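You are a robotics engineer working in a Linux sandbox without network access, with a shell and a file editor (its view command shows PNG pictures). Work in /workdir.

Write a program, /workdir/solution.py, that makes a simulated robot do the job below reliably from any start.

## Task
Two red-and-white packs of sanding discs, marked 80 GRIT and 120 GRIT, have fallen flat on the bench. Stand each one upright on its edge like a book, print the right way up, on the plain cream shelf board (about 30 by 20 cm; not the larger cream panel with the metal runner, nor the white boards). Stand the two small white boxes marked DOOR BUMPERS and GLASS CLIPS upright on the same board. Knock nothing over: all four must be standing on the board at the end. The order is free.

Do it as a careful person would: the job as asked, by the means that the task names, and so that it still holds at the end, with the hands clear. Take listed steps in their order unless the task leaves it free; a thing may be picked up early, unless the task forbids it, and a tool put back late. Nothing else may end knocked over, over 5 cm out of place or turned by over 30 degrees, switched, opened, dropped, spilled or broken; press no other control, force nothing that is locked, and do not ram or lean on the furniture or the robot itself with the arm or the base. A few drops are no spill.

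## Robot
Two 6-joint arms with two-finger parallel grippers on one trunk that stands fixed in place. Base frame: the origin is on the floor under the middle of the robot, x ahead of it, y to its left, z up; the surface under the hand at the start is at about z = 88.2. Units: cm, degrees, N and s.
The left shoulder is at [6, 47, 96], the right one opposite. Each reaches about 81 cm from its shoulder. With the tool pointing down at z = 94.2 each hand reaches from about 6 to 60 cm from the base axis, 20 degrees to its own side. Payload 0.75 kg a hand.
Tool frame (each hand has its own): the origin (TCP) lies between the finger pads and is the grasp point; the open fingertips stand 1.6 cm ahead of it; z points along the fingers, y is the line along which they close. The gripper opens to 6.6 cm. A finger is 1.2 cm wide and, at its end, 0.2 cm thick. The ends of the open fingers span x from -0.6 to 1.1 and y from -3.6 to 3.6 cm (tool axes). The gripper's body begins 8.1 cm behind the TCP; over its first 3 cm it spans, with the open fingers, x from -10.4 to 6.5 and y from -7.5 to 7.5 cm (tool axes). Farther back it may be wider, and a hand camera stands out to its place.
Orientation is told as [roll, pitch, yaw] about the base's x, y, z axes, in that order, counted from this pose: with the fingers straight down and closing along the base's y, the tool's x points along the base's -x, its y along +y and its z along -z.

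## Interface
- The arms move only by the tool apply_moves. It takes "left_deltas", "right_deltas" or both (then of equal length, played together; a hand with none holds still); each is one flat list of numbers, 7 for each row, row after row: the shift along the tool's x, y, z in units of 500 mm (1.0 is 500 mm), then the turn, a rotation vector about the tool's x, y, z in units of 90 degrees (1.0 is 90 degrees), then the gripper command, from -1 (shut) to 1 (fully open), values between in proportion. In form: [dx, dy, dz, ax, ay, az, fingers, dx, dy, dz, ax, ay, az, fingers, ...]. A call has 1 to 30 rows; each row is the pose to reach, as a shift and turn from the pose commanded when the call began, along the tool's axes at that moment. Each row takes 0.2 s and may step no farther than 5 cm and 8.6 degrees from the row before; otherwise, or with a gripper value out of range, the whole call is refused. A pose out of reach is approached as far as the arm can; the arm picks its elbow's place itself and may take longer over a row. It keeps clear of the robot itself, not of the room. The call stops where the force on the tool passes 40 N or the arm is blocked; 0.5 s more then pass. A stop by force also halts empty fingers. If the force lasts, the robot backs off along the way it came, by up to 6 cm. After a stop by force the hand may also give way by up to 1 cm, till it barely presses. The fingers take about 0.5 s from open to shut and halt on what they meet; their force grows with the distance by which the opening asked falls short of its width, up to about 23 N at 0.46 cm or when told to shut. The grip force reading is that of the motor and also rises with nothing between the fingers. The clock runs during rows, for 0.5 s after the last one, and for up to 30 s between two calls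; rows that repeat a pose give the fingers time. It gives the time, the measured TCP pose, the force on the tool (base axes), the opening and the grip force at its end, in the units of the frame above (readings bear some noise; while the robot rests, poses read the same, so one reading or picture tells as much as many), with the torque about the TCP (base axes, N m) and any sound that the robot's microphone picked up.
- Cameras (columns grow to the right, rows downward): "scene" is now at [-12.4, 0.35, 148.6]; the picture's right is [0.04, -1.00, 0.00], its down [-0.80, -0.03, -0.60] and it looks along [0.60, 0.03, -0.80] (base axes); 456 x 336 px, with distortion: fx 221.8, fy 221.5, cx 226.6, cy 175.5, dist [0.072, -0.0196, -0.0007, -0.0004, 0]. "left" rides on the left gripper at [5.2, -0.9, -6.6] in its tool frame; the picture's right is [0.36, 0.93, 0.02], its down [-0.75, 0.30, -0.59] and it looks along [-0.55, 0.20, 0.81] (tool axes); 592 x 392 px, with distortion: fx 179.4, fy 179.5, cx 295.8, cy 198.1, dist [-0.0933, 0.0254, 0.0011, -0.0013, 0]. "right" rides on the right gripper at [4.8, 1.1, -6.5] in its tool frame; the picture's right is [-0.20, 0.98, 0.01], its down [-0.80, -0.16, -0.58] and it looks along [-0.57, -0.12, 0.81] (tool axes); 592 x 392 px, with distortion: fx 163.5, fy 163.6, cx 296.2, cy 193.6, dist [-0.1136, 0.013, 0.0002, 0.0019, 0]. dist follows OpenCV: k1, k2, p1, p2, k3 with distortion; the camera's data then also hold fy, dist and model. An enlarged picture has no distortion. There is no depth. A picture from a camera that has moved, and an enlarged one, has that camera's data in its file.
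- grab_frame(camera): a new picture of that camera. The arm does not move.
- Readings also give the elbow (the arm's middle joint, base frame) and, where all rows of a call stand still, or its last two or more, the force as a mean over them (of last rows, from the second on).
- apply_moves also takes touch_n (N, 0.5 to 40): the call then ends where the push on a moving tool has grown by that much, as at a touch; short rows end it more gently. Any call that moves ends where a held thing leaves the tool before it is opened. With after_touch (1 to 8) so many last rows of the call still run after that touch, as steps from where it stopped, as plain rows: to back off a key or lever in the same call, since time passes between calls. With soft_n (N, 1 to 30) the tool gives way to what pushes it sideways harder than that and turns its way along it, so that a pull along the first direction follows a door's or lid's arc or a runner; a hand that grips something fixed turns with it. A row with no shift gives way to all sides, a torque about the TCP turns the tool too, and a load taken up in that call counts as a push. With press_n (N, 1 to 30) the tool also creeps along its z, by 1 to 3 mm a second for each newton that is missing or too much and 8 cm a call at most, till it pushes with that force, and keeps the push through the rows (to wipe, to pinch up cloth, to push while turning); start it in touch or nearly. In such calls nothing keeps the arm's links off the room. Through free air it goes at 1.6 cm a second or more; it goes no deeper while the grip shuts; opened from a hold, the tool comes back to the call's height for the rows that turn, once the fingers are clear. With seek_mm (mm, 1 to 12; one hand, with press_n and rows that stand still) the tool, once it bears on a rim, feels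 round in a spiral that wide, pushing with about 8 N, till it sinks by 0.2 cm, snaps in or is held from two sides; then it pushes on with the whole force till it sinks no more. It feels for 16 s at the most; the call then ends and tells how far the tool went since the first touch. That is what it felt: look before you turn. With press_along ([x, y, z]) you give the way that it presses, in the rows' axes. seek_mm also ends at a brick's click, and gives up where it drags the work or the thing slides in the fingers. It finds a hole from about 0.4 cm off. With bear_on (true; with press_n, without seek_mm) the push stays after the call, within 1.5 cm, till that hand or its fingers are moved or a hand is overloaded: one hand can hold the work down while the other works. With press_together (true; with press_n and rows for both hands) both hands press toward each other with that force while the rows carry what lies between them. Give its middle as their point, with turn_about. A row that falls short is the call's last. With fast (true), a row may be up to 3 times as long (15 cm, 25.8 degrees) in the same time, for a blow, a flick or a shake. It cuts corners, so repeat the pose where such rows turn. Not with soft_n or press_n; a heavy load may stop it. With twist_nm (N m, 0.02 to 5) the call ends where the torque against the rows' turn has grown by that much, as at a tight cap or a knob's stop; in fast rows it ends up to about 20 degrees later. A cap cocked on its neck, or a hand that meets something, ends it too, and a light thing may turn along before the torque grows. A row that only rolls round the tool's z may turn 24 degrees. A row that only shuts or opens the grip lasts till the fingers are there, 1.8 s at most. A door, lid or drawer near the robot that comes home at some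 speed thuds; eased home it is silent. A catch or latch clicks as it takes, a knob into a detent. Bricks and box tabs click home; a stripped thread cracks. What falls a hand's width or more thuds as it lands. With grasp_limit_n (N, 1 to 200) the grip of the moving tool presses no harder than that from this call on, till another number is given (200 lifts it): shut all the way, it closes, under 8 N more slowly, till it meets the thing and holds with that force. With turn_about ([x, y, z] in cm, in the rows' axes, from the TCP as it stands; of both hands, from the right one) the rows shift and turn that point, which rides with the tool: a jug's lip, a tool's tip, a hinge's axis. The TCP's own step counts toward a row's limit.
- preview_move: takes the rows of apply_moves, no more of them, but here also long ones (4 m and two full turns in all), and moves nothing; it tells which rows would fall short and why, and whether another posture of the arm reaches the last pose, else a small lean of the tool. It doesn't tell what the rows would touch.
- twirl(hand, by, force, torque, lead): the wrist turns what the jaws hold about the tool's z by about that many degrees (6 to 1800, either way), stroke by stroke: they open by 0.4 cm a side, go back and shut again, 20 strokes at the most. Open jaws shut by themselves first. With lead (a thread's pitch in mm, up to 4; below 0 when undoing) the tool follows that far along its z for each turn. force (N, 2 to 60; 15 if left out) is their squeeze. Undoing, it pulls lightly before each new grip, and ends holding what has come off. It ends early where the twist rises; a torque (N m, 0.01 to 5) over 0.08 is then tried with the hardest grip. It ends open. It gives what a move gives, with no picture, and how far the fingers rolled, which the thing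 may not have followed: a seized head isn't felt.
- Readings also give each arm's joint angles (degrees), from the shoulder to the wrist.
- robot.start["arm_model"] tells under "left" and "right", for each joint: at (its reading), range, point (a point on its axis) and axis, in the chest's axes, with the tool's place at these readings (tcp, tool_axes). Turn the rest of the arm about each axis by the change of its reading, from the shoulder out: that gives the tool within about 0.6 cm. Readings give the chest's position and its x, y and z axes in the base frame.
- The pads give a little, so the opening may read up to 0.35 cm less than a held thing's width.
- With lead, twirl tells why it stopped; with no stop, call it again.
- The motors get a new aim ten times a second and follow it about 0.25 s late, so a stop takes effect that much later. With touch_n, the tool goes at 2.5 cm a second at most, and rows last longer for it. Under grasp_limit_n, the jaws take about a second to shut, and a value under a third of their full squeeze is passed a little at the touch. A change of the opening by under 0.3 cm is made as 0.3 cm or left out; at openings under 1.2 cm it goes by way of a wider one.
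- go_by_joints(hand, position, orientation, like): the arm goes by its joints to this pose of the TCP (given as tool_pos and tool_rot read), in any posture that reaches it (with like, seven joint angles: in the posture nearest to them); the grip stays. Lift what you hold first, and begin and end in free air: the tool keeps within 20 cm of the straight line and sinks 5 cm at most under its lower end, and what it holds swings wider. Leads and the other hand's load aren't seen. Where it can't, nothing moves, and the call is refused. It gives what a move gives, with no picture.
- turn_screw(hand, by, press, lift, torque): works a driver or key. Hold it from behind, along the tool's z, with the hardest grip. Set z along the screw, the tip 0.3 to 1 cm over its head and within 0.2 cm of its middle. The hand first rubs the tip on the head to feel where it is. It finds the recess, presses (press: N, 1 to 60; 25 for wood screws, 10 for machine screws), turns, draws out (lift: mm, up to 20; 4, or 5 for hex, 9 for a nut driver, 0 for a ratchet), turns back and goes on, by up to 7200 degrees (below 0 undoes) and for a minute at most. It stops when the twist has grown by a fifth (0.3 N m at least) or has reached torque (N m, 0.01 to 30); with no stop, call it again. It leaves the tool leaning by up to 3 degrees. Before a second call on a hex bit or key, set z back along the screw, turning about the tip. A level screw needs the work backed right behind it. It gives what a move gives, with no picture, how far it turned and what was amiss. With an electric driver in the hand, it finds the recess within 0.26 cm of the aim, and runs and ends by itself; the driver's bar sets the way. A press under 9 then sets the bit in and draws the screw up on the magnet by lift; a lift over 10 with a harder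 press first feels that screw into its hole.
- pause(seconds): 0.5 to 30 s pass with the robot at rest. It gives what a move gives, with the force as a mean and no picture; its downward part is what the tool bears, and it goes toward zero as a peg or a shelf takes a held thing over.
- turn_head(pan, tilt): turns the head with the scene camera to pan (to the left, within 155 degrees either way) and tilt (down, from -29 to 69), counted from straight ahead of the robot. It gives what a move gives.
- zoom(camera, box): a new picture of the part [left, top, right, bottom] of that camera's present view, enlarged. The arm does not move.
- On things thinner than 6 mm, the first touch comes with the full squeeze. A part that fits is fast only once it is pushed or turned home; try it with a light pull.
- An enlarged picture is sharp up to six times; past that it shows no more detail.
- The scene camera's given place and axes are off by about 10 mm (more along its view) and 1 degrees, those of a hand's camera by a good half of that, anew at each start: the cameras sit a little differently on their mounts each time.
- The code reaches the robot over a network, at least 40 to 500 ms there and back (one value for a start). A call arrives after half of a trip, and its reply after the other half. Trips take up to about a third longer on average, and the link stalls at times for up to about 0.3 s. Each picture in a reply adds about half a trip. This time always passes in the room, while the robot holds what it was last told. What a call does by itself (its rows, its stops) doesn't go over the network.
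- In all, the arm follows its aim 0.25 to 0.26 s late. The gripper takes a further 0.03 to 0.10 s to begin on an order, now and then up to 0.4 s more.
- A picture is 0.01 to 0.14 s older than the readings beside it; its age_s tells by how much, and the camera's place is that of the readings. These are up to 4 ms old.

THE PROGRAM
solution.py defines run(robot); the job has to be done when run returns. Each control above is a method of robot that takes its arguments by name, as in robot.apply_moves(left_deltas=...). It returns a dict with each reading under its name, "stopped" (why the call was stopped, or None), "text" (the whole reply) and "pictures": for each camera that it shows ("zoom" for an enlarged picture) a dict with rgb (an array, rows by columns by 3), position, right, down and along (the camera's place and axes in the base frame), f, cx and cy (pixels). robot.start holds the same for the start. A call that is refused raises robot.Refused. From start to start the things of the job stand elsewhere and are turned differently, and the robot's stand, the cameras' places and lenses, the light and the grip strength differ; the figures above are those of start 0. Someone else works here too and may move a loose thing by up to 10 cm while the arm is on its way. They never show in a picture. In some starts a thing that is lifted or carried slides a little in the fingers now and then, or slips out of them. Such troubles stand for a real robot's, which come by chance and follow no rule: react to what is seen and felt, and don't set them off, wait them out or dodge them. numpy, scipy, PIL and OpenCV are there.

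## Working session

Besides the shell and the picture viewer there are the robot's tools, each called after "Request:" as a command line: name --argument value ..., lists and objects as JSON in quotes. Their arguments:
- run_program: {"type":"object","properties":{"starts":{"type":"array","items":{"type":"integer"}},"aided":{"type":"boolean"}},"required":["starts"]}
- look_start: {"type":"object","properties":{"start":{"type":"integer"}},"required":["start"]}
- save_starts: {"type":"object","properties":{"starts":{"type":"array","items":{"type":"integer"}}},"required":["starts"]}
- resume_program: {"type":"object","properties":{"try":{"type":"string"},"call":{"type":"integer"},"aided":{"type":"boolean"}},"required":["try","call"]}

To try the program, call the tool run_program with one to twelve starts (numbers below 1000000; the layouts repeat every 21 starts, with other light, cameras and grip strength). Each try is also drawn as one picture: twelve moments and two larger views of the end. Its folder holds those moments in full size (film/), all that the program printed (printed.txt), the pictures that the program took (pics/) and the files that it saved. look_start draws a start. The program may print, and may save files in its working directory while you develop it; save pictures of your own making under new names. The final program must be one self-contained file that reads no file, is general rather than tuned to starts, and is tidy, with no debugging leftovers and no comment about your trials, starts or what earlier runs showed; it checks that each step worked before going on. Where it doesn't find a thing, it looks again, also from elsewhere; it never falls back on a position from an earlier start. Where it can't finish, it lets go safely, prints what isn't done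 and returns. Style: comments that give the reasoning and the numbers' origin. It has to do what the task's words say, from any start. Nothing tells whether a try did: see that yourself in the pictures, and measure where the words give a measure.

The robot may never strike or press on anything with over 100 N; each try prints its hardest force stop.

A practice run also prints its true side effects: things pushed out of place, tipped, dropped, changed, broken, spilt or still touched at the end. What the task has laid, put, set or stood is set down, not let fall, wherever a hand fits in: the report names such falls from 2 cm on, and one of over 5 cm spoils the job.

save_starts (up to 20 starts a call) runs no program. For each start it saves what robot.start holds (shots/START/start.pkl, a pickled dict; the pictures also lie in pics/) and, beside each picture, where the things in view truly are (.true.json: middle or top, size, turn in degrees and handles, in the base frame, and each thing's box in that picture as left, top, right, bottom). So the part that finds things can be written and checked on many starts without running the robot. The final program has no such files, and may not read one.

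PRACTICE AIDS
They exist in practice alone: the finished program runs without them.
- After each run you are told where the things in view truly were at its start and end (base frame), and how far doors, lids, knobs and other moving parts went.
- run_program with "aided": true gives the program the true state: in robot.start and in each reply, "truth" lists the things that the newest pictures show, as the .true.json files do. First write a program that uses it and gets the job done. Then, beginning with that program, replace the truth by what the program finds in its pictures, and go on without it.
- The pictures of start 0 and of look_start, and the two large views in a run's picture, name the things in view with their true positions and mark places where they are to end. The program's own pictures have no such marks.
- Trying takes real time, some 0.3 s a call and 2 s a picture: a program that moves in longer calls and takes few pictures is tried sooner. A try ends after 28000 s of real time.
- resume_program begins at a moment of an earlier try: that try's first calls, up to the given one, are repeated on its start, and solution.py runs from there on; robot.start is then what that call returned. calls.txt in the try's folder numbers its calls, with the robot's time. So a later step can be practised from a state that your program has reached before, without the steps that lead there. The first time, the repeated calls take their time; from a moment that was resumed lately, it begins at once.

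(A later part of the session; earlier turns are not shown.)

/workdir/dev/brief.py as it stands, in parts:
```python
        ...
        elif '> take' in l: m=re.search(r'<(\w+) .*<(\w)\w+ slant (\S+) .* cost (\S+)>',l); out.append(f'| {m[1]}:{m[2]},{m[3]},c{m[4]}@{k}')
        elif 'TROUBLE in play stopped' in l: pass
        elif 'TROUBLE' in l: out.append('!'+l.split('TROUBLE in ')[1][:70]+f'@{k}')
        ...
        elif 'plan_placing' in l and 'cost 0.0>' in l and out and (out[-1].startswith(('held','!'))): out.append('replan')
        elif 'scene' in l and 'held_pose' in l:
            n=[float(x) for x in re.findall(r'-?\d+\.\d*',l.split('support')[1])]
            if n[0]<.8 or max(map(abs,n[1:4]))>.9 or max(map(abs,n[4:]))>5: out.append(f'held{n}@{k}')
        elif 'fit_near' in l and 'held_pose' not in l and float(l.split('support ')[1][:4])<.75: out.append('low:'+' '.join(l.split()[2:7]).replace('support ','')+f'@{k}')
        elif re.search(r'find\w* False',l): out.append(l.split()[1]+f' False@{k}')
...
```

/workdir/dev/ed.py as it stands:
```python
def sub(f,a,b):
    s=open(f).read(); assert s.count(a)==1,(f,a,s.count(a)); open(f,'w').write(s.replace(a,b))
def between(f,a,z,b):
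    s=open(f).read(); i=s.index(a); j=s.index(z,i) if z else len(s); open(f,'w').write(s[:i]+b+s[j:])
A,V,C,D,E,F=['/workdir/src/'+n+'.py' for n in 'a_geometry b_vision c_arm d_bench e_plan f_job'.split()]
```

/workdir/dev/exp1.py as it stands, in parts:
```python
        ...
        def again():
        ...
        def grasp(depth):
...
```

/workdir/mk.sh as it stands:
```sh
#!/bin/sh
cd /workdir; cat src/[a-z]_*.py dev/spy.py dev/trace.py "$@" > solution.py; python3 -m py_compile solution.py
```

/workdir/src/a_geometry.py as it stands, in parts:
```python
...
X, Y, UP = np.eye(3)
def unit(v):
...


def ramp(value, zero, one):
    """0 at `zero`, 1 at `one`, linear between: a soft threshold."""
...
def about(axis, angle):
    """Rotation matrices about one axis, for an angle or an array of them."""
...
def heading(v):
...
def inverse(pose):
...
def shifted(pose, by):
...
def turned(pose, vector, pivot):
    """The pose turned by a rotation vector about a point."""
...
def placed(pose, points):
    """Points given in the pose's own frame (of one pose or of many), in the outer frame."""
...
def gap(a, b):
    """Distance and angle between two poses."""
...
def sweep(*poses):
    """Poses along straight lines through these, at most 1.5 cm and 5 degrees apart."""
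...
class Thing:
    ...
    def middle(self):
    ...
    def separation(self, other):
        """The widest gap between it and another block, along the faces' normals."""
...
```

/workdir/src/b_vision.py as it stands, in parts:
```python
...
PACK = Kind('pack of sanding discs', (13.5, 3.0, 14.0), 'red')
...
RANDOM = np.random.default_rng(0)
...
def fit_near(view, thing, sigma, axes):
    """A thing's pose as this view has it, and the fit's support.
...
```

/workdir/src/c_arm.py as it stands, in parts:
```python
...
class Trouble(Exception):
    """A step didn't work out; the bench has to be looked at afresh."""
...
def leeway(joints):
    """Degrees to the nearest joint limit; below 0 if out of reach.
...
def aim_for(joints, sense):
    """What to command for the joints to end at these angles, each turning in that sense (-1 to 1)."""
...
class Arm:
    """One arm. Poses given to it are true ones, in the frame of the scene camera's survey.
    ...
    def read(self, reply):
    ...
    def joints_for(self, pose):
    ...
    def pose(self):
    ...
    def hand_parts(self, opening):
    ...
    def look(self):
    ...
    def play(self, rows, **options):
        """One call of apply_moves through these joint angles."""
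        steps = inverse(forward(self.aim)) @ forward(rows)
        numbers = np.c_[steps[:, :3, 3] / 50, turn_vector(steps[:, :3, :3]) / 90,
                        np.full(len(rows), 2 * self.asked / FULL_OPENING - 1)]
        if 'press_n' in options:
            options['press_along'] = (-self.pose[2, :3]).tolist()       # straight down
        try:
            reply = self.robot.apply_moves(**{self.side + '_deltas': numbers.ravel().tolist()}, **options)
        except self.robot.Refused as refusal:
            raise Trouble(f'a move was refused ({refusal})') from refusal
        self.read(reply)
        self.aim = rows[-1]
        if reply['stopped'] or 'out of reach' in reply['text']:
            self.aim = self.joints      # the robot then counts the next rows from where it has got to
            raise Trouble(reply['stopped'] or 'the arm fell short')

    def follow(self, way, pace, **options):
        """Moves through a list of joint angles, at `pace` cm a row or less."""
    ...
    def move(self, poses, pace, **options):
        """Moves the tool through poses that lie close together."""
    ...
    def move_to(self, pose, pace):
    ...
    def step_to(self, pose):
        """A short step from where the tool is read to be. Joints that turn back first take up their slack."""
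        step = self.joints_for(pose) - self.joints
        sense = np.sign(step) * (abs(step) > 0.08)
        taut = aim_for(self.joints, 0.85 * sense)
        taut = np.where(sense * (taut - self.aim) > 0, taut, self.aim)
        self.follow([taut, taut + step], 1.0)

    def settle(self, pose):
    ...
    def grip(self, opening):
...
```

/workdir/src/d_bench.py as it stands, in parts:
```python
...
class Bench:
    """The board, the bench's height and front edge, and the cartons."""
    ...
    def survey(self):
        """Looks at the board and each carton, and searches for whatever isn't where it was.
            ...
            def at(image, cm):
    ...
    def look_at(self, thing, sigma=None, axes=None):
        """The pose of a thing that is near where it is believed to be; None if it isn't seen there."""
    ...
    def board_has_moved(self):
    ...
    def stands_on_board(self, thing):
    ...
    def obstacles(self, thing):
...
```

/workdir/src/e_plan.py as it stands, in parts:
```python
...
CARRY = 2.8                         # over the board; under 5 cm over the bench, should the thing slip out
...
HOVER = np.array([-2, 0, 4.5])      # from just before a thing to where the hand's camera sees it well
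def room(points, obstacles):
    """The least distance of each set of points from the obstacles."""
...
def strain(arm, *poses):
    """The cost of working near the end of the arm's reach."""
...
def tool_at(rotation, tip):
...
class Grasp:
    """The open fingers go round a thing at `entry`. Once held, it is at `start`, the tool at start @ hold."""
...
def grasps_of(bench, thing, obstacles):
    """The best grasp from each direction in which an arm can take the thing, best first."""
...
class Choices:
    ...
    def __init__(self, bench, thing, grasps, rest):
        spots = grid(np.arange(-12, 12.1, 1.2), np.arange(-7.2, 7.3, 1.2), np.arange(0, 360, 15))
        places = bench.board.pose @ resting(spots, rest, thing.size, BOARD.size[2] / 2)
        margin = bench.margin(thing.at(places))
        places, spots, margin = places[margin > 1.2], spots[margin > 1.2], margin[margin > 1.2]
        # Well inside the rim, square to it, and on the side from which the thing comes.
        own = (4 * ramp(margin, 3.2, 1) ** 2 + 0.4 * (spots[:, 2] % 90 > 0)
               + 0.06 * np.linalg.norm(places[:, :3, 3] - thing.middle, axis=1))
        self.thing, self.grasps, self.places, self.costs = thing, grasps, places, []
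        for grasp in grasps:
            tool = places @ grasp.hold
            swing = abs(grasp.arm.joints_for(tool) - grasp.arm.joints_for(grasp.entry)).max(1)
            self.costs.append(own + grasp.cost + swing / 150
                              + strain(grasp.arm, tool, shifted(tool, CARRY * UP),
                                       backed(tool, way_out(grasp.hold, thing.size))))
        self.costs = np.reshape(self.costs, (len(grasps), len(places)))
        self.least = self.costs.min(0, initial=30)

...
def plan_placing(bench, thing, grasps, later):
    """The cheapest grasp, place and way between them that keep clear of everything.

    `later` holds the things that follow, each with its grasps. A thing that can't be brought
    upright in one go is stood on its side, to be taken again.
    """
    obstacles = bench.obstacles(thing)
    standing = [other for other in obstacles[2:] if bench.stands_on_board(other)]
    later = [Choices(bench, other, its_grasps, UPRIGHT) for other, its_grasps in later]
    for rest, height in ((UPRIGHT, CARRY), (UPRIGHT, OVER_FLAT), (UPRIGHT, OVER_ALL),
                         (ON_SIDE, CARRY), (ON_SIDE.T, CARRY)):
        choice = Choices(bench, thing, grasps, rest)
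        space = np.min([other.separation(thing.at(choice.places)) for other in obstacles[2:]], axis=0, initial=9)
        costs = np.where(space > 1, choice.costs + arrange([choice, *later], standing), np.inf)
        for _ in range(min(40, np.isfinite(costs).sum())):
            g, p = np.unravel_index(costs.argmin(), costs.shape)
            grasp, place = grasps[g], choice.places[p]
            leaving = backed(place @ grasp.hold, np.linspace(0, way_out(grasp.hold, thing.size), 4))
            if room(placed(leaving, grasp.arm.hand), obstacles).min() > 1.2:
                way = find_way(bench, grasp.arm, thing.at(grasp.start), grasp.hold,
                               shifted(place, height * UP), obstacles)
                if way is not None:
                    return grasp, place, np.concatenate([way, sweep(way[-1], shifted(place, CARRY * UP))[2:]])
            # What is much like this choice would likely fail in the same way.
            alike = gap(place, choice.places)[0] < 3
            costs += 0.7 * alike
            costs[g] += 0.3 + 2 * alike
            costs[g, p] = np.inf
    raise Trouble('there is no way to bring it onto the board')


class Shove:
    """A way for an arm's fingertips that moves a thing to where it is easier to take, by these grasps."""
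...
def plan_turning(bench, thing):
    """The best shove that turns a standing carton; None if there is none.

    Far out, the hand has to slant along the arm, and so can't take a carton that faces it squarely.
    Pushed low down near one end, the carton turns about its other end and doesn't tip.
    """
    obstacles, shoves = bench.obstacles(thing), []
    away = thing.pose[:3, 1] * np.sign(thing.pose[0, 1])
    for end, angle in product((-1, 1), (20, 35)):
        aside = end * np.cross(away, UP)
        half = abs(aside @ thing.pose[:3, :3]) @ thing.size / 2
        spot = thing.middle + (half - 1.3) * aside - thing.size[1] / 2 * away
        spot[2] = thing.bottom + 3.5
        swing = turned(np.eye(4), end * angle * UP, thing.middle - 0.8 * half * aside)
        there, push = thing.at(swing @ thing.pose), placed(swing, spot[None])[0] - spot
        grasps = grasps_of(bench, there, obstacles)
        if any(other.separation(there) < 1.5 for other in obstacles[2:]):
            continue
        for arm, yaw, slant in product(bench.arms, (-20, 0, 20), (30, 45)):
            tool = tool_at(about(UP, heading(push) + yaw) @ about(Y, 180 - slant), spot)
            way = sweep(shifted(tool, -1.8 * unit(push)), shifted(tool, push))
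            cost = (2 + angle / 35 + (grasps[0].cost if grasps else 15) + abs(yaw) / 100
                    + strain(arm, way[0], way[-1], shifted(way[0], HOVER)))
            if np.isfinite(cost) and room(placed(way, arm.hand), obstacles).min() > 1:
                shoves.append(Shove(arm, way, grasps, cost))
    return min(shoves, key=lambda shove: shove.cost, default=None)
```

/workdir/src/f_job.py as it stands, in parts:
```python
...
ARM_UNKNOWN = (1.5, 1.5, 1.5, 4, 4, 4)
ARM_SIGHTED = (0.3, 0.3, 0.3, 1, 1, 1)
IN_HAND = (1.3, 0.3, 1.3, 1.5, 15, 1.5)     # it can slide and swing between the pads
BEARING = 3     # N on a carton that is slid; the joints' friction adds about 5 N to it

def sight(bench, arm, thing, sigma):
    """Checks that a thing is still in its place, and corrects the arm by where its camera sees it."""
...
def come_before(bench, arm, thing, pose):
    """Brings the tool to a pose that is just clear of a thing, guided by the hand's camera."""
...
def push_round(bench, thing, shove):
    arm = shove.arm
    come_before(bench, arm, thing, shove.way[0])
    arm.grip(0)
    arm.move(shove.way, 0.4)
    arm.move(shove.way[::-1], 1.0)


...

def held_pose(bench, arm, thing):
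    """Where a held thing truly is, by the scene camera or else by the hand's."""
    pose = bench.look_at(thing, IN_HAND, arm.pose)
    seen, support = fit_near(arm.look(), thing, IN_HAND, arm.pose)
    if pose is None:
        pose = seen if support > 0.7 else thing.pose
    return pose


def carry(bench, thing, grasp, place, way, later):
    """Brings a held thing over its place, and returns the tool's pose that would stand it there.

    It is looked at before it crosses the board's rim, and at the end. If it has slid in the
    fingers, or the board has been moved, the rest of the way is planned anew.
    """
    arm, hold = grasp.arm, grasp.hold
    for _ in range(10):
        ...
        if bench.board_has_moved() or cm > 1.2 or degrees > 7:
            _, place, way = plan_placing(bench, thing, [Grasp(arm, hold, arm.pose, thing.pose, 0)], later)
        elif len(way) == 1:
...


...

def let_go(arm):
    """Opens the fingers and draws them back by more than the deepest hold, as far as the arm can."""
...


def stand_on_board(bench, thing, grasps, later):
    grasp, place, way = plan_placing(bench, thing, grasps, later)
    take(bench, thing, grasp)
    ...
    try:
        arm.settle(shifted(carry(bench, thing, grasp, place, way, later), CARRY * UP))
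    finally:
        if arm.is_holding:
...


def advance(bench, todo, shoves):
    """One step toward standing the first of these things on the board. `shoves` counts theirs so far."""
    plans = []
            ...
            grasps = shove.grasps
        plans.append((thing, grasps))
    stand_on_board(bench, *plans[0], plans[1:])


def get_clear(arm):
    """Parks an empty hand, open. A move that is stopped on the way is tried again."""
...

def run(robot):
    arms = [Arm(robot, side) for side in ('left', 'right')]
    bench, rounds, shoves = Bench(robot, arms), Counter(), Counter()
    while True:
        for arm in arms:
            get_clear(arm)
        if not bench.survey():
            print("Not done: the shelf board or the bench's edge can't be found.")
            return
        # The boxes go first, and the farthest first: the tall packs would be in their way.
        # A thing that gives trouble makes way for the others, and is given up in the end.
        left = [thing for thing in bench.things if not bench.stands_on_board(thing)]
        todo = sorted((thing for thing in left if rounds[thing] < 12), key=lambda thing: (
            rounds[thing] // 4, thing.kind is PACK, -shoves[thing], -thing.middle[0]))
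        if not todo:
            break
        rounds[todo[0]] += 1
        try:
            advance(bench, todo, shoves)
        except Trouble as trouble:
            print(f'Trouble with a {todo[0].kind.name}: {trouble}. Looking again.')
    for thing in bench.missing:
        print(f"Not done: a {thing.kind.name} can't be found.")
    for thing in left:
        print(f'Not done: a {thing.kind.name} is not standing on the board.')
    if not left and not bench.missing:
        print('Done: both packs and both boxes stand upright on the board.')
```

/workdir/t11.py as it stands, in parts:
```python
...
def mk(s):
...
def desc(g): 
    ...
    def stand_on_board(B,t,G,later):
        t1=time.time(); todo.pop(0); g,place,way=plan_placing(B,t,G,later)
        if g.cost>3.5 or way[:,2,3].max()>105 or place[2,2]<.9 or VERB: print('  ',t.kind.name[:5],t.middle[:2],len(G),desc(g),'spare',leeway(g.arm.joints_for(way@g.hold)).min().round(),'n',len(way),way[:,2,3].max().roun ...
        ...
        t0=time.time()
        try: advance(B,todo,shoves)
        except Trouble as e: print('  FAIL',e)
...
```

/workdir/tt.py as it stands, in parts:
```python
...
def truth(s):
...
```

```bash
cd /workdir && cat > /tmp/e1.py <<'EOF'
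exec(open('/workdir/dev/ed.py').read())
sub(F,'''ARM_SIGHTED = (0.3, 0.3, 0.3, 1, 1, 1)
''','''ARM_SIGHTED = (0.3, 0.3, 0.3, 1, 1, 1)
ARM_MOVED_ON = (0.8, 0.8, 0.8, 2, 2, 2)
''')
between(F,'def held_pose','def let_go','''def watch_held(bench, arm, thing):
    """Brings a held thing's pose up to date.

    The hand's camera shows how it sits in the fingers. The scene camera shows where the hand has
    truly brought it, but not how far along its own line of sight.
    """
    seen, support = fit_near(arm.look(), thing, IN_HAND, arm.pose)
    if support > 0.7:
        thing.pose = seen
    seen = bench.look_at(thing, ARM_MOVED_ON if support > 0.7 else IN_HAND, arm.pose)
    if seen is not None:
        ray = unit(seen[:3, 3] - bench.whole.pose[:3, 3])
        thing.pose = shifted(seen, (thing.middle - seen[:3, 3]) @ ray * ray)


def carry(bench, thing, grasp, place, way, later):
    """Brings a held thing over its place.

    It is looked at before it crosses the board's rim, and at the end. If it has slid in the
    fingers, or the board has been moved, the rest of the way is planned anew.
    """
    arm, hold = grasp.arm, grasp.hold
    for _ in range(10):
        at_rim = bench.board.separation(thing.at(shifted(way, -CARRY * UP))) < 2.5
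        stop = at_rim.argmax() or len(way) - 1
        with suppress(Trouble):     # the look that follows tells what has happened
            arm.move_to(way[0] @ hold, 1.2)
            arm.move(way[:stop + 1] @ hold, 2.0)
        thing.pose = arm.pose @ inverse(hold)
        if not arm.is_holding:
            raise Trouble('it has slipped out of the fingers')
        watch_held(bench, arm, thing)
        hold, way = inverse(thing.pose) @ arm.pose, way[stop:]
        cm, degrees = gap(thing.pose, way[0])
        if bench.board_has_moved() or cm > 1.2 or degrees > 7:
            _, place, way = plan_placing(bench, thing, [Grasp(arm, hold, arm.pose, thing.pose, 0)], later)
        elif len(way) == 1:
            arm.settle(way[0] @ hold)
            thing.pose = way[0]
            return
    raise Trouble("it doesn't stay put in the fingers")


def set_down(bench, arm, thing):
    """Lowers a held thing till it is borne: the hand then sinks no more."""
    hold, heights = inverse(thing.pose) @ arm.pose, []
    for _ in range(40):
        try:
            arm.step_to(shifted(arm.pose, -np.clip(thing.bottom - bench.shelf - 1, 0.45, 2) * UP))
        except Trouble:     # after a stop the robot may have backed off, so the count begins anew
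            heights = []
        thing.pose = arm.pose @ inverse(hold)
        heights.append(thing.bottom)
        if (len(heights) > 2 and heights[-3] - heights[-1] < 0.33) or thing.bottom < bench.level - 1.5:
            break
    with suppress(Trouble):
        arm.follow([aim_for(arm.joints, 0)], 1.0)       # stop pressing


''')
between(F,'''    try:
        arm.settle(shifted(carry''','def advance','''    try:
        carry(bench, thing, grasp, way, later)
    finally:
        if arm.is_holding:
            set_down(bench, arm, thing)
            let_go(arm)


''')
sub(F,'def carry(bench, thing, grasp, place, way, later):','def carry(bench, thing, grasp, way, later):')
sub(F,'_, place, way = plan_placing(bench, thing, [Grasp','_, way = plan_placing(bench, thing, [Grasp')
sub(F,'grasp, place, way = plan_placing(bench, thing, grasps, later)','grasp, way = plan_placing(bench, thing, grasps, later)')
sub(E,'return grasp, place, np.concatenate','return grasp, np.concatenate')
sub(E,'"""The cheapest grasp, place and way between them that keep clear of everything.','"""The cheapest grasp, and the thing\'s way from there to just over a place on the board.')
sub(E,'''        for _ in range(min(40, np.isfinite(costs).sum())):
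''','''        for grasp, row in zip(grasps, costs):
            hand = room(placed(choice.places[row < np.inf] @ grasp.hold, grasp.arm.hand[::3]), obstacles[1:])
            row[row < np.inf] += np.where(hand > 1.2, 3 * ramp(hand, 3, 1.2) ** 2, np.inf)
        for _ in range(min(40, np.isfinite(costs).sum())):
''')
sub(C,'self.follow([taut, taut + step], 1.0)','self.follow([taut, taut + step], 0.7)')
sub(E,'spot[2] = thing.bottom + 3.5','spot[2] = thing.bottom + 4.5')
sub(E,'(-20, 0, 20), (30, 45)):','(-20, 0, 20), (30, 45, 60)):')
sub('/workdir/t11.py','g,place,way=plan_placing(B,t,G,later)','g,way=plan_placing(B,t,G,later); place=shifted(way[-1],-CARRY*UP)')
sub('/workdir/dev/brief.py',"'held_pose' in l:","'watch_held' in l:")
sub('/workdir/dev/brief.py',"'held_pose' not in l","'watch_held' not in l")
sub('/workdir/dev/brief.py',"elif 'scene' in l and 'watch_held'","elif 'watch_held'")
sub('/workdir/dev/brief.py',"f'held{n}@{k}'","f'held-{l.split()[2][0]}{[round(x,1) for x in n]}@{k}'.replace(' ','')")
sub('/workdir/dev/brief.py',"n[0]<.8 or","n[0]<.7 or")
EOF
python3 /tmp/e1.py && (OMP_NUM_THREADS=1 python3 t11.py v/a.png 0 1 2 3 4 5 6 7 8 9 10 > /tmp/a.txt 2>&1 & OMP_NUM_THREADS=1 python3 t11.py v/b.png 11 12 13 14 15 16 17 18 19 20 > /tmp/b.txt 2>&1; wait); cat /tmp/a.txt /tmp/b.txt | grep -v slide | cut -c1-190
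```

```text
== 0 [38.8 -1.  89.1]
== 1 [39.5 -3.4 89.6]
== 2 [51.8 -9.9 89. ]
   small [69.5 13.5] 8 l slant 84 tip [-2.9  3.1] pitch 90 cost 8.9 spare 8.0 n 16 98.0 gap [] margin 2.9 t [3.9 1.2]
== 3 [49.8 -0.1 89.3]
== 4 [34.  -6.5 88.1]
== 5 [42.4  4.7 88. ]
   push [ 4.2 -4.3  0. ] 4.6 []
   pack  [ 27.6 -20.5] 30 r slant 28 tip [0.  4.5] pitch 26 cost 4.3 spare 7.0 n 49 101.0 gap [6.8 3.7 8.6] margin 2.4 t [0.7 0.2]
== 6 [37.5 -3.1 88.1]
== 7 [40.3  8.6 88.5]
   small [75.9 24.5] 12 l slant 70 tip [-1.4  1.3] pitch 90 cost 3.7 spare 12.0 n 25 98.0 gap [] margin 2.0 t [6.5 1.2]
== 8 [41.2 -7.1 89.9]
   push [ 3.9 -1.7  0. ] 3.6 []
== 9 [40.   3.  88.1]
   push [ 4.8 -3.3  0. ] 4.7 []
== 10 [42.8  7.5 88.7]
== 11 [ 35.1 -13.4  88.4]
   push [6.  0.6 0. ] 8.7 []
   small [63.8  2.2] 11 r slant -77 tip [2.1 2.1] pitch 90 cost 5.3 spare 11.0 n 26 97.0 gap [] margin 2.7 t [5.8 1.4]
   pack  [ 28.3 -41.2] 8 r slant 0 tip [-1.3  4.6] pitch 26 cost 4.1 spare 20.0 n 30 100.0 gap [5. 5.] margin 2.8 t [4.5 0.2]
   pack  [26.9 15.1] 30 r slant -28 tip [1.3 3.8] pitch 26 cost 3.8 spare 11.0 n 27 100.0 gap [ 5.   5.  18.8] margin 2.8 t [0.9 0.2]
== 12 [36.2 -7.6 88.7]
== 13 [34.4 -2.2 89.5]
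== 14 [39.7 -9.6 88.8]
== 15 [54.   5.9 88.2]
   pack  [ 41.6 -22.9] 30 l slant 42 tip [-3.6  3.4] pitch 12 cost 6.2 spare 4.0 n 28 99.0 gap [3.4 3.4] margin 1.4 t [2.7 0.3]
== 16 [47.1  6.6 88.4]
== 17 [43.5  4.7 89.1]
== 18 [40.4 -8.5 89.8]
   push [ 5.2 -3.5  0. ] 5.3 []
== 19 [34.  -2.  88.8]
== 20 [37.   1.5 89.2]
```

```bash
cd /workdir && cat > t18.py <<'EOF'
import sys; a=sys.argv; sys.argv=a[:1]
exec(open('t11.py').read().split("if __name__")[0])
for s in range(40):
    T=truth(s); print(s,[(np.round(t['centre'][:2]),round(t['yaw'])) for t in T if 'kit box' in t['name']]) if s%21 in (2,5,7,11) else 0
B=mk(2); t=max(B.things,key=lambda t:t.middle[0])
for ang in range(-90,91,15):
    G=grasps_of(B,t.at(turned(t.pose,ang*UP,t.middle)),B.obstacles(t)); print(ang,desc(G[0]) if G else None)
s=plan_turning(B,t); print(s and (s.cost,s.arm.side,(s.way[-1]-s.way[0])[:3,3],desc(s.grasps[0])))
EOF
python3 t18.py
```

```text
2 [(array([ 57., -34.]), -155), (array([70., 14.]), 13)]
5 [(array([ 51., -30.]), 161), (array([67., 25.]), 41)]
7 [(array([76., 24.]), 3), (array([ 50., -14.]), 167)]
11 [(array([ 46., -36.]), -92), (array([62.,  3.]), -87)]
23 [(array([ 57., -34.]), -155), (array([70., 14.]), 13)]
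26 [(array([ 51., -30.]), 161), (array([67., 25.]), 41)]
28 [(array([76., 24.]), 3), (array([ 50., -14.]), 167)]
32 [(array([ 46., -36.]), -92), (array([62.,  3.]), -87)]
-90 None
-75 l slant 77 tip [-1.5  1.5] pitch 90 cost 5.1
-60 l slant 70 tip [-0.7  0.5] pitch 90 cost 2.7
-45 l slant 56 tip [-0.7  0.5] pitch 90 cost 2.8
-30 l slant 56 tip [-1.4  1.5] pitch 90 cost 2.9
-15 l slant 70 tip [-0.7  0.5] pitch 90 cost 3.2
0 l slant 77 tip [-2.2  2.3] pitch 90 cost 8.5
15 None
30 None
45 None
60 None
75 None
90 NoneTraceback (most recent call last):
  File "/workdir/t18.py", line 8, in <module>
    s=plan_turning(B,t); print(s and (s.cost,s.arm.side,(s.way[-1]-s.way[0])[:3,3],desc(s.grasps[0])))
                                                                                        ~~~~~~~~^^^
IndexError: list index out of range
```

View /workdir/v/a.png

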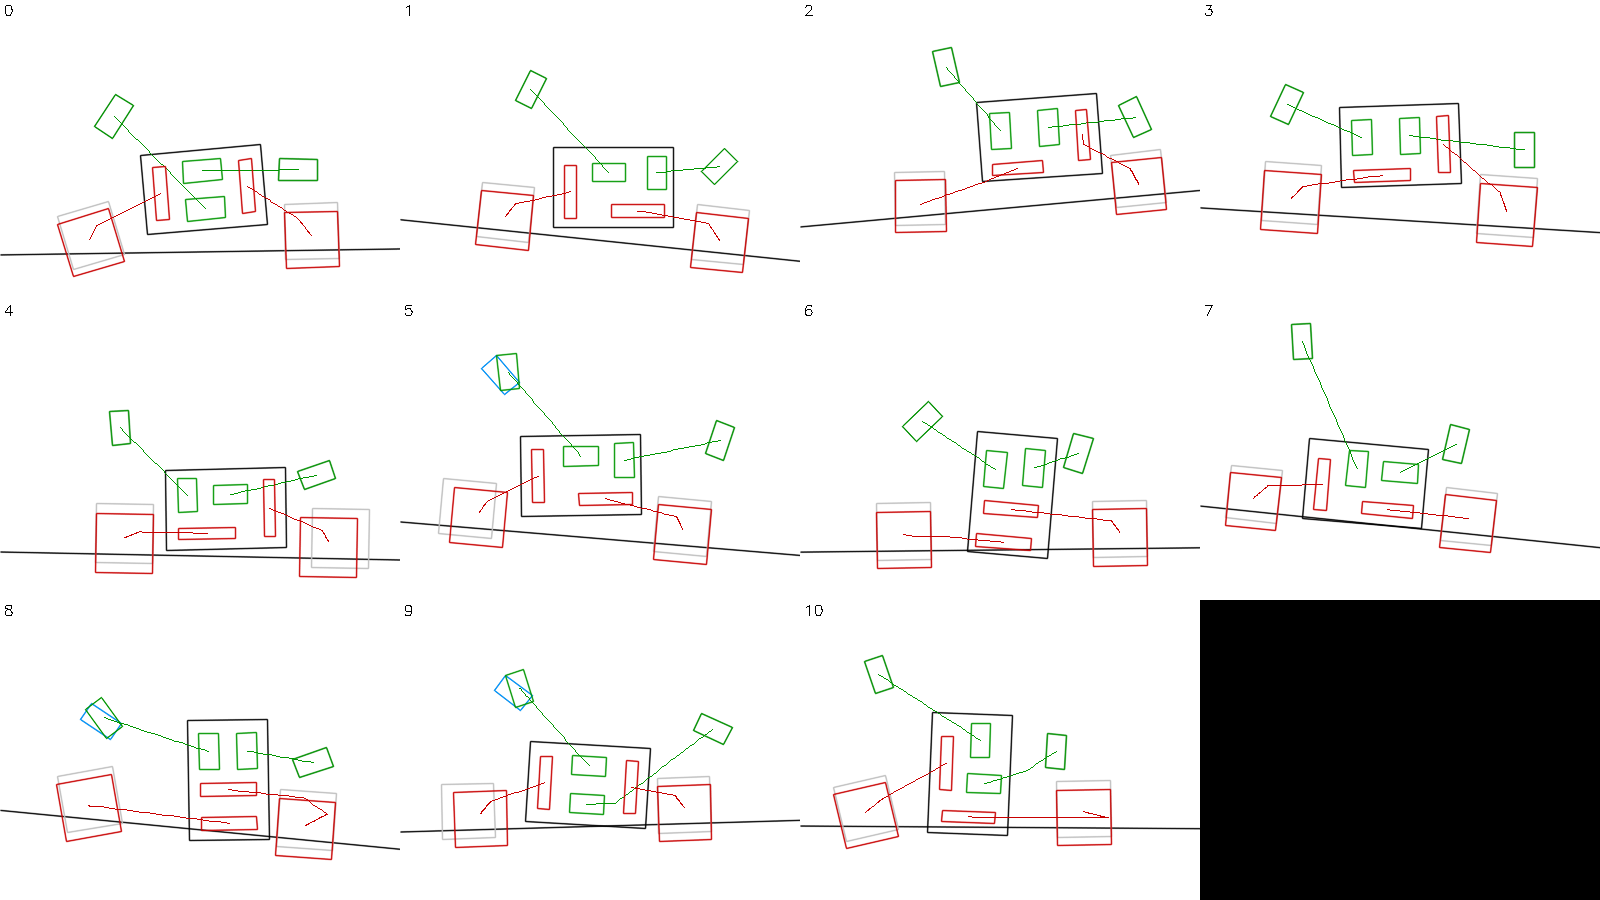

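```bash
cd /workdir && cat > /tmp/e2.py <<'EOF'
exec(open('/workdir/dev/ed.py').read())
between(E,"    obstacles, shoves = bench.obstacles(thing), []",None,'''    obstacles, shoves = bench.obstacles(thing), []
    for away, end, angle in product((thing.pose[:3, 1], -thing.pose[:3, 1]), (-1, 1), (20, 35)):
        aside = end * np.cross(away, UP)
        half = abs(aside @ thing.pose[:3, :3]) @ thing.size / 2
        spot = thing.middle + (half - 1.3) * aside - thing.size[1] / 2 * away
        spot[2] = thing.bottom + 0.9 * thing.size[1]
        swing = turned(np.eye(4), end * angle * UP, thing.middle - 0.8 * half * aside)
        there, push = thing.at(swing @ thing.pose), placed(swing, spot[None])[0] - spot
        if any(other.separation(there) < min(1.5, other.separation(thing) - 0.1) for other in obstacles[1:]):
            continue
        grasps = grasps_of(bench, there, obstacles)
        for arm, yaw, slant in product(bench.arms, range(-45, 46, 15), (30, 45, 60)):
            tool = tool_at(about(UP, heading(push) + yaw) @ about(Y, 180 - slant), spot)
            ends = shifted(tool, np.array([-1.8 * unit(push), push]))
            hand = placed(ends, np.vstack(arm.hand_parts(0)))
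            cost = (2 + angle / 35 + (grasps[0].cost if grasps else 15) + (yaw / 45) ** 2
                    + strain(arm, *ends, shifted(ends[0], HOVER)))
            if (np.isfinite(cost) and room(hand, obstacles).min() > 1
                    and room(hand[0], [thing]) > 0.8 and room(hand[1], [there]) > -0.6):
                shoves.append(Shove(arm, sweep(*ends), grasps, cost))
    return min(shoves, key=lambda shove: shove.cost, default=None)
''')
sub(F,'''    come_before(bench, arm, thing, shove.way[0])
    arm.grip(0)
''','''    arm.grip(0)
    come_before(bench, arm, thing, shove.way[0])
''')
sub(F,'def advance(bench, todo, shoves):\n    """One step toward standing the first of these things on the board. `shoves` counts theirs so far."""',
'''def advance(bench, todo, shoves, failures):
    """One step toward standing the first of these things on the board.

    The more a thing has been shoved, the sooner it is taken as it is. The more often it has
    given trouble, the more the choice of grasp is left to chance, so as not to repeat a failure.
    """''')
sub(F,'''        plans.append((thing, grasps))
''','''        for grasp in grasps:
            grasp.cost += max(failures[thing] - 1, 0) * RANDOM.random()
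        plans.append((thing, grasps))
''')
between(F,'def run(robot):',None,'''def run(robot):
    arms = [Arm(robot, side) for side in ('left', 'right')]
    bench, rounds, shoves, failures = Bench(robot, arms), Counter(), Counter(), Counter()
    while True:
        for arm in arms:
            get_clear(arm)
        if not bench.survey():
            print("Not done: the shelf board or the bench's edge can't be found.")
            return
        # The boxes go first, and the farthest first: the tall packs would be in their way.
        # A thing that keeps giving trouble makes way for the others, and is given up in the end.
        left = [thing for thing in bench.things if not bench.stands_on_board(thing)]
        todo = sorted((thing for thing in left if rounds[thing] < 14), key=lambda thing: (
            failures[thing] // 5, thing.kind is PACK, -shoves[thing], -thing.middle[0]))
        if not todo:
            break
        rounds[todo[0]] += 1
        try:
            advance(bench, todo, shoves, failures)
        except Trouble as trouble:
            failures[todo[0]] += 1
            print(f'Trouble with a {todo[0].kind.name}: {trouble}. Looking again.')
    for thing in bench.missing:
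        print(f"Not done: a {thing.kind.name} can't be found.")
    for thing in left:
        print(f'Not done: a {thing.kind.name} is not standing on the board.')
    if not left and not bench.missing:
        print('Done: both packs and both boxes stand upright on the board.')
''')
sub('/workdir/t11.py','advance(B,todo,shoves)','advance(B,todo,shoves,Counter())')
sub(C,"raise Trouble(reply['stopped'] or 'the arm fell short')","raise Trouble('the arm was stopped' if reply['stopped'] else 'the arm fell short')")
sub('/workdir/dev/brief.py',"'TROUBLE in play stopped'","'TROUBLE in play the arm was stopped'")
EOF
python3 /tmp/e2.py && (OMP_NUM_THREADS=1 python3 t11.py v/a.png 2 5 7 8 > /tmp/a.txt 2>&1 & OMP_NUM_THREADS=1 python3 t11.py v/b.png 9 11 18 15 > /tmp/b.txt 2>&1; wait); cat /tmp/a.txt /tmp/b.txt | grep -v slide | cut -c1-190
```

```text
== 2 [51.8 -9.9 89. ]
   small [69.5 13.5] 8 l slant 84 tip [-2.9  3.1] pitch 90 cost 8.9 spare 8.0 n 16 98.0 gap [] margin 2.9 t [4.7 1.2]
== 5 [42.4  4.7 88. ]
   push [ 4.2 -4.3  0. ] 4.6 []
== 7 [40.3  8.6 88.5]
   small [75.9 24.5] 12 l slant 63 tip [-1.4  0.3] pitch 90 cost 4.5 spare 8.0 n 31 98.0 gap [] margin 3.9 t [7.4 1.6]
== 8 [41.2 -7.1 89.9]
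   push [ 3.9 -1.7  0. ] 3.6 []
== 9 [40.   3.  88.1]
   push [ 4.8 -3.3  0. ] 4.7 []
== 11 [ 35.1 -13.4  88.4]
   push [ 4.2 -0.5  0. ] 8.1 []
   small [63.  3.] 13 l slant 70 tip [-1.4  1.3] pitch 90 cost 4.0 spare 11.0 n 26 97.0 gap [] margin 2.8 t [5.5 1.1]
   pack  [ 28.3 -41.2] 8 r slant 0 tip [-1.3  4.6] pitch 26 cost 4.1 spare 20.0 n 29 100.0 gap [5. 5.] margin 2.8 t [4.4 0.2]
   pack  [26.9 15.1] 30 r slant -28 tip [1.3 3.8] pitch 26 cost 3.8 spare 3.0 n 27 100.0 gap [ 5.   5.  18.8] margin 2.8 t [0.9 0.2]
== 18 [40.4 -8.5 89.8]
   push [ 5.2 -3.5  0. ] 5.3 []
== 15 [54.   5.9 88.2]
   pack  [ 41.6 -22.9] 30 l slant 42 tip [-3.6  3.4] pitch 12 cost 6.2 spare 3.0 n 28 99.0 gap [4.6 4.3] margin 1.4 t [2.8 0.9]
```

```bash
cd /workdir && cat > t18.py <<'EOF'
import sys; a=sys.argv; sys.argv=a[:1]
exec(open('t11.py').read().split("if __name__")[0])
bench=mk(2); thing=max(bench.things,key=lambda t:t.middle[0]); obstacles=bench.obstacles(thing)
away=-thing.pose[:3,1]; end=-1; angle=20
aside = end * np.cross(away, UP)
half = abs(aside @ thing.pose[:3, :3]) @ thing.size / 2
spot = thing.middle + (half - 1.3) * aside - thing.size[1] / 2 * away
spot[2] = thing.bottom + 0.9 * thing.size[1]
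swing = turned(np.eye(4), end * angle * UP, thing.middle - 0.8 * half * aside)
there, push = thing.at(swing @ thing.pose), placed(swing, spot[None])[0] - spot
print(spot,push,heading(push)); arm=bench.arms[0]
for yaw, slant in product(range(15, 76, 15), (45, 60,68)):
    tool = tool_at(about(UP, heading(push) + yaw) @ about(Y, 180 - slant), spot)
    ends = shifted(tool, np.array([-1.8 * unit(push), push]))
    hand = placed(ends, np.vstack(arm.hand_parts(0)))
    print(yaw,slant,[leeway(arm.joints_for(p)).round() for p in (*ends,shifted(ends[0],HOVER))],room(hand, obstacles).min().round(1),room(hand[0], [thing]).round(1),room(hand[1], [there]).round(1))
EOF
python3 t18.py
```

```text
[72.1 16.7 92.6] [ 1.  -2.3  0. ] -66.81419699053525
15 45 [np.float64(-7.0), np.float64(-18.0), np.float64(-3.0)] 4.1 1.3 -0.5
15 60 [np.float64(8.0), np.float64(-3.0), np.float64(11.0)] 3.1 1.4 -0.4
15 68 [np.float64(12.0), np.float64(3.0), np.float64(15.0)] 1.5 1.5 -0.3
30 45 [np.float64(1.0), np.float64(-18.0), np.float64(4.0)] 4.1 1.3 -0.5
30 60 [np.float64(14.0), np.float64(5.0), np.float64(16.0)] 3.1 1.4 -0.4
30 68 [np.float64(12.0), np.float64(9.0), np.float64(11.0)] 1.5 1.4 -0.4
45 45 [np.float64(3.0), np.float64(-18.0), np.float64(5.0)] 4.1 1.3 -1.2
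45 60 [np.float64(5.0), np.float64(6.0), np.float64(9.0)] 3.1 1.4 -1.3
45 68 [np.float64(-0.0), np.float64(1.0), np.float64(-2.0)] 1.5 1.4 -1.1
60 45 [np.float64(-0.0), np.float64(-18.0), np.float64(2.0)] 4.1 0.4 -2.2
60 60 [np.float64(13.0), np.float64(2.0), np.float64(15.0)] 3.1 0.9 -2.4
60 68 [np.float64(16.0), np.float64(7.0), np.float64(18.0)] 1.5 1.1 -2.1
75 45 [np.float64(-13.0), np.float64(-18.0), np.float64(-7.0)] 4.1 -0.4 -2.3
75 60 [np.float64(5.0), np.float64(-18.0), np.float64(8.0)] 3.1 -0.3 -2.4
75 68 [np.float64(9.0), np.float64(-5.0), np.float64(12.0)] 1.5 -0.2 -2.4
```

```bash
cd /workdir && sed -i 's/range(-45, 46, 15), (30, 45, 60)):/range(-45, 46, 15), (30, 45, 56, 66)):/' src/e_plan.py && python3 t11.py v/a.png 2 | cut -c1-170 && ./mk.sh
```

```text
== 2 [51.8 -9.9 89. ]
   push [ 1.7 -4.   0. ] 7.5 []
   small [69.6 12.3] 12 l slant 70 tip [-0.7  0.5] pitch 90 cost 3.1 spare 12.0 n 15 98.0 gap [] margin 2.6 t [2.8 1. ]
   small [ 56.9 -33.8] 23 r slant -35 tip [0.  0.5] pitch 90 cost 0.6 spare 14.0 n 16 98.0 gap [4.7] margin 3.1 t [2.3 0.8]
   slide [-1.8 -0.2  0. ] 2.2
   pack  [ 39.8 -34.8] 28 r slant 28 tip [0.  3.4] pitch 12 cost 1.5 spare 8.0 n 60 101.0 gap [14.2  4.5] margin 2.8 t [1.7 0.5]
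   slide [-1.8 -0.2  0. ] 2.3
   pack  [34.8 19.8] 30 r slant -35 tip [1.2 3.3] pitch 12 cost 2.5 spare 2.0 n 28 100.0 gap [3.2 3.7 9.1] margin 1.4 t [0.8 0.2]
```

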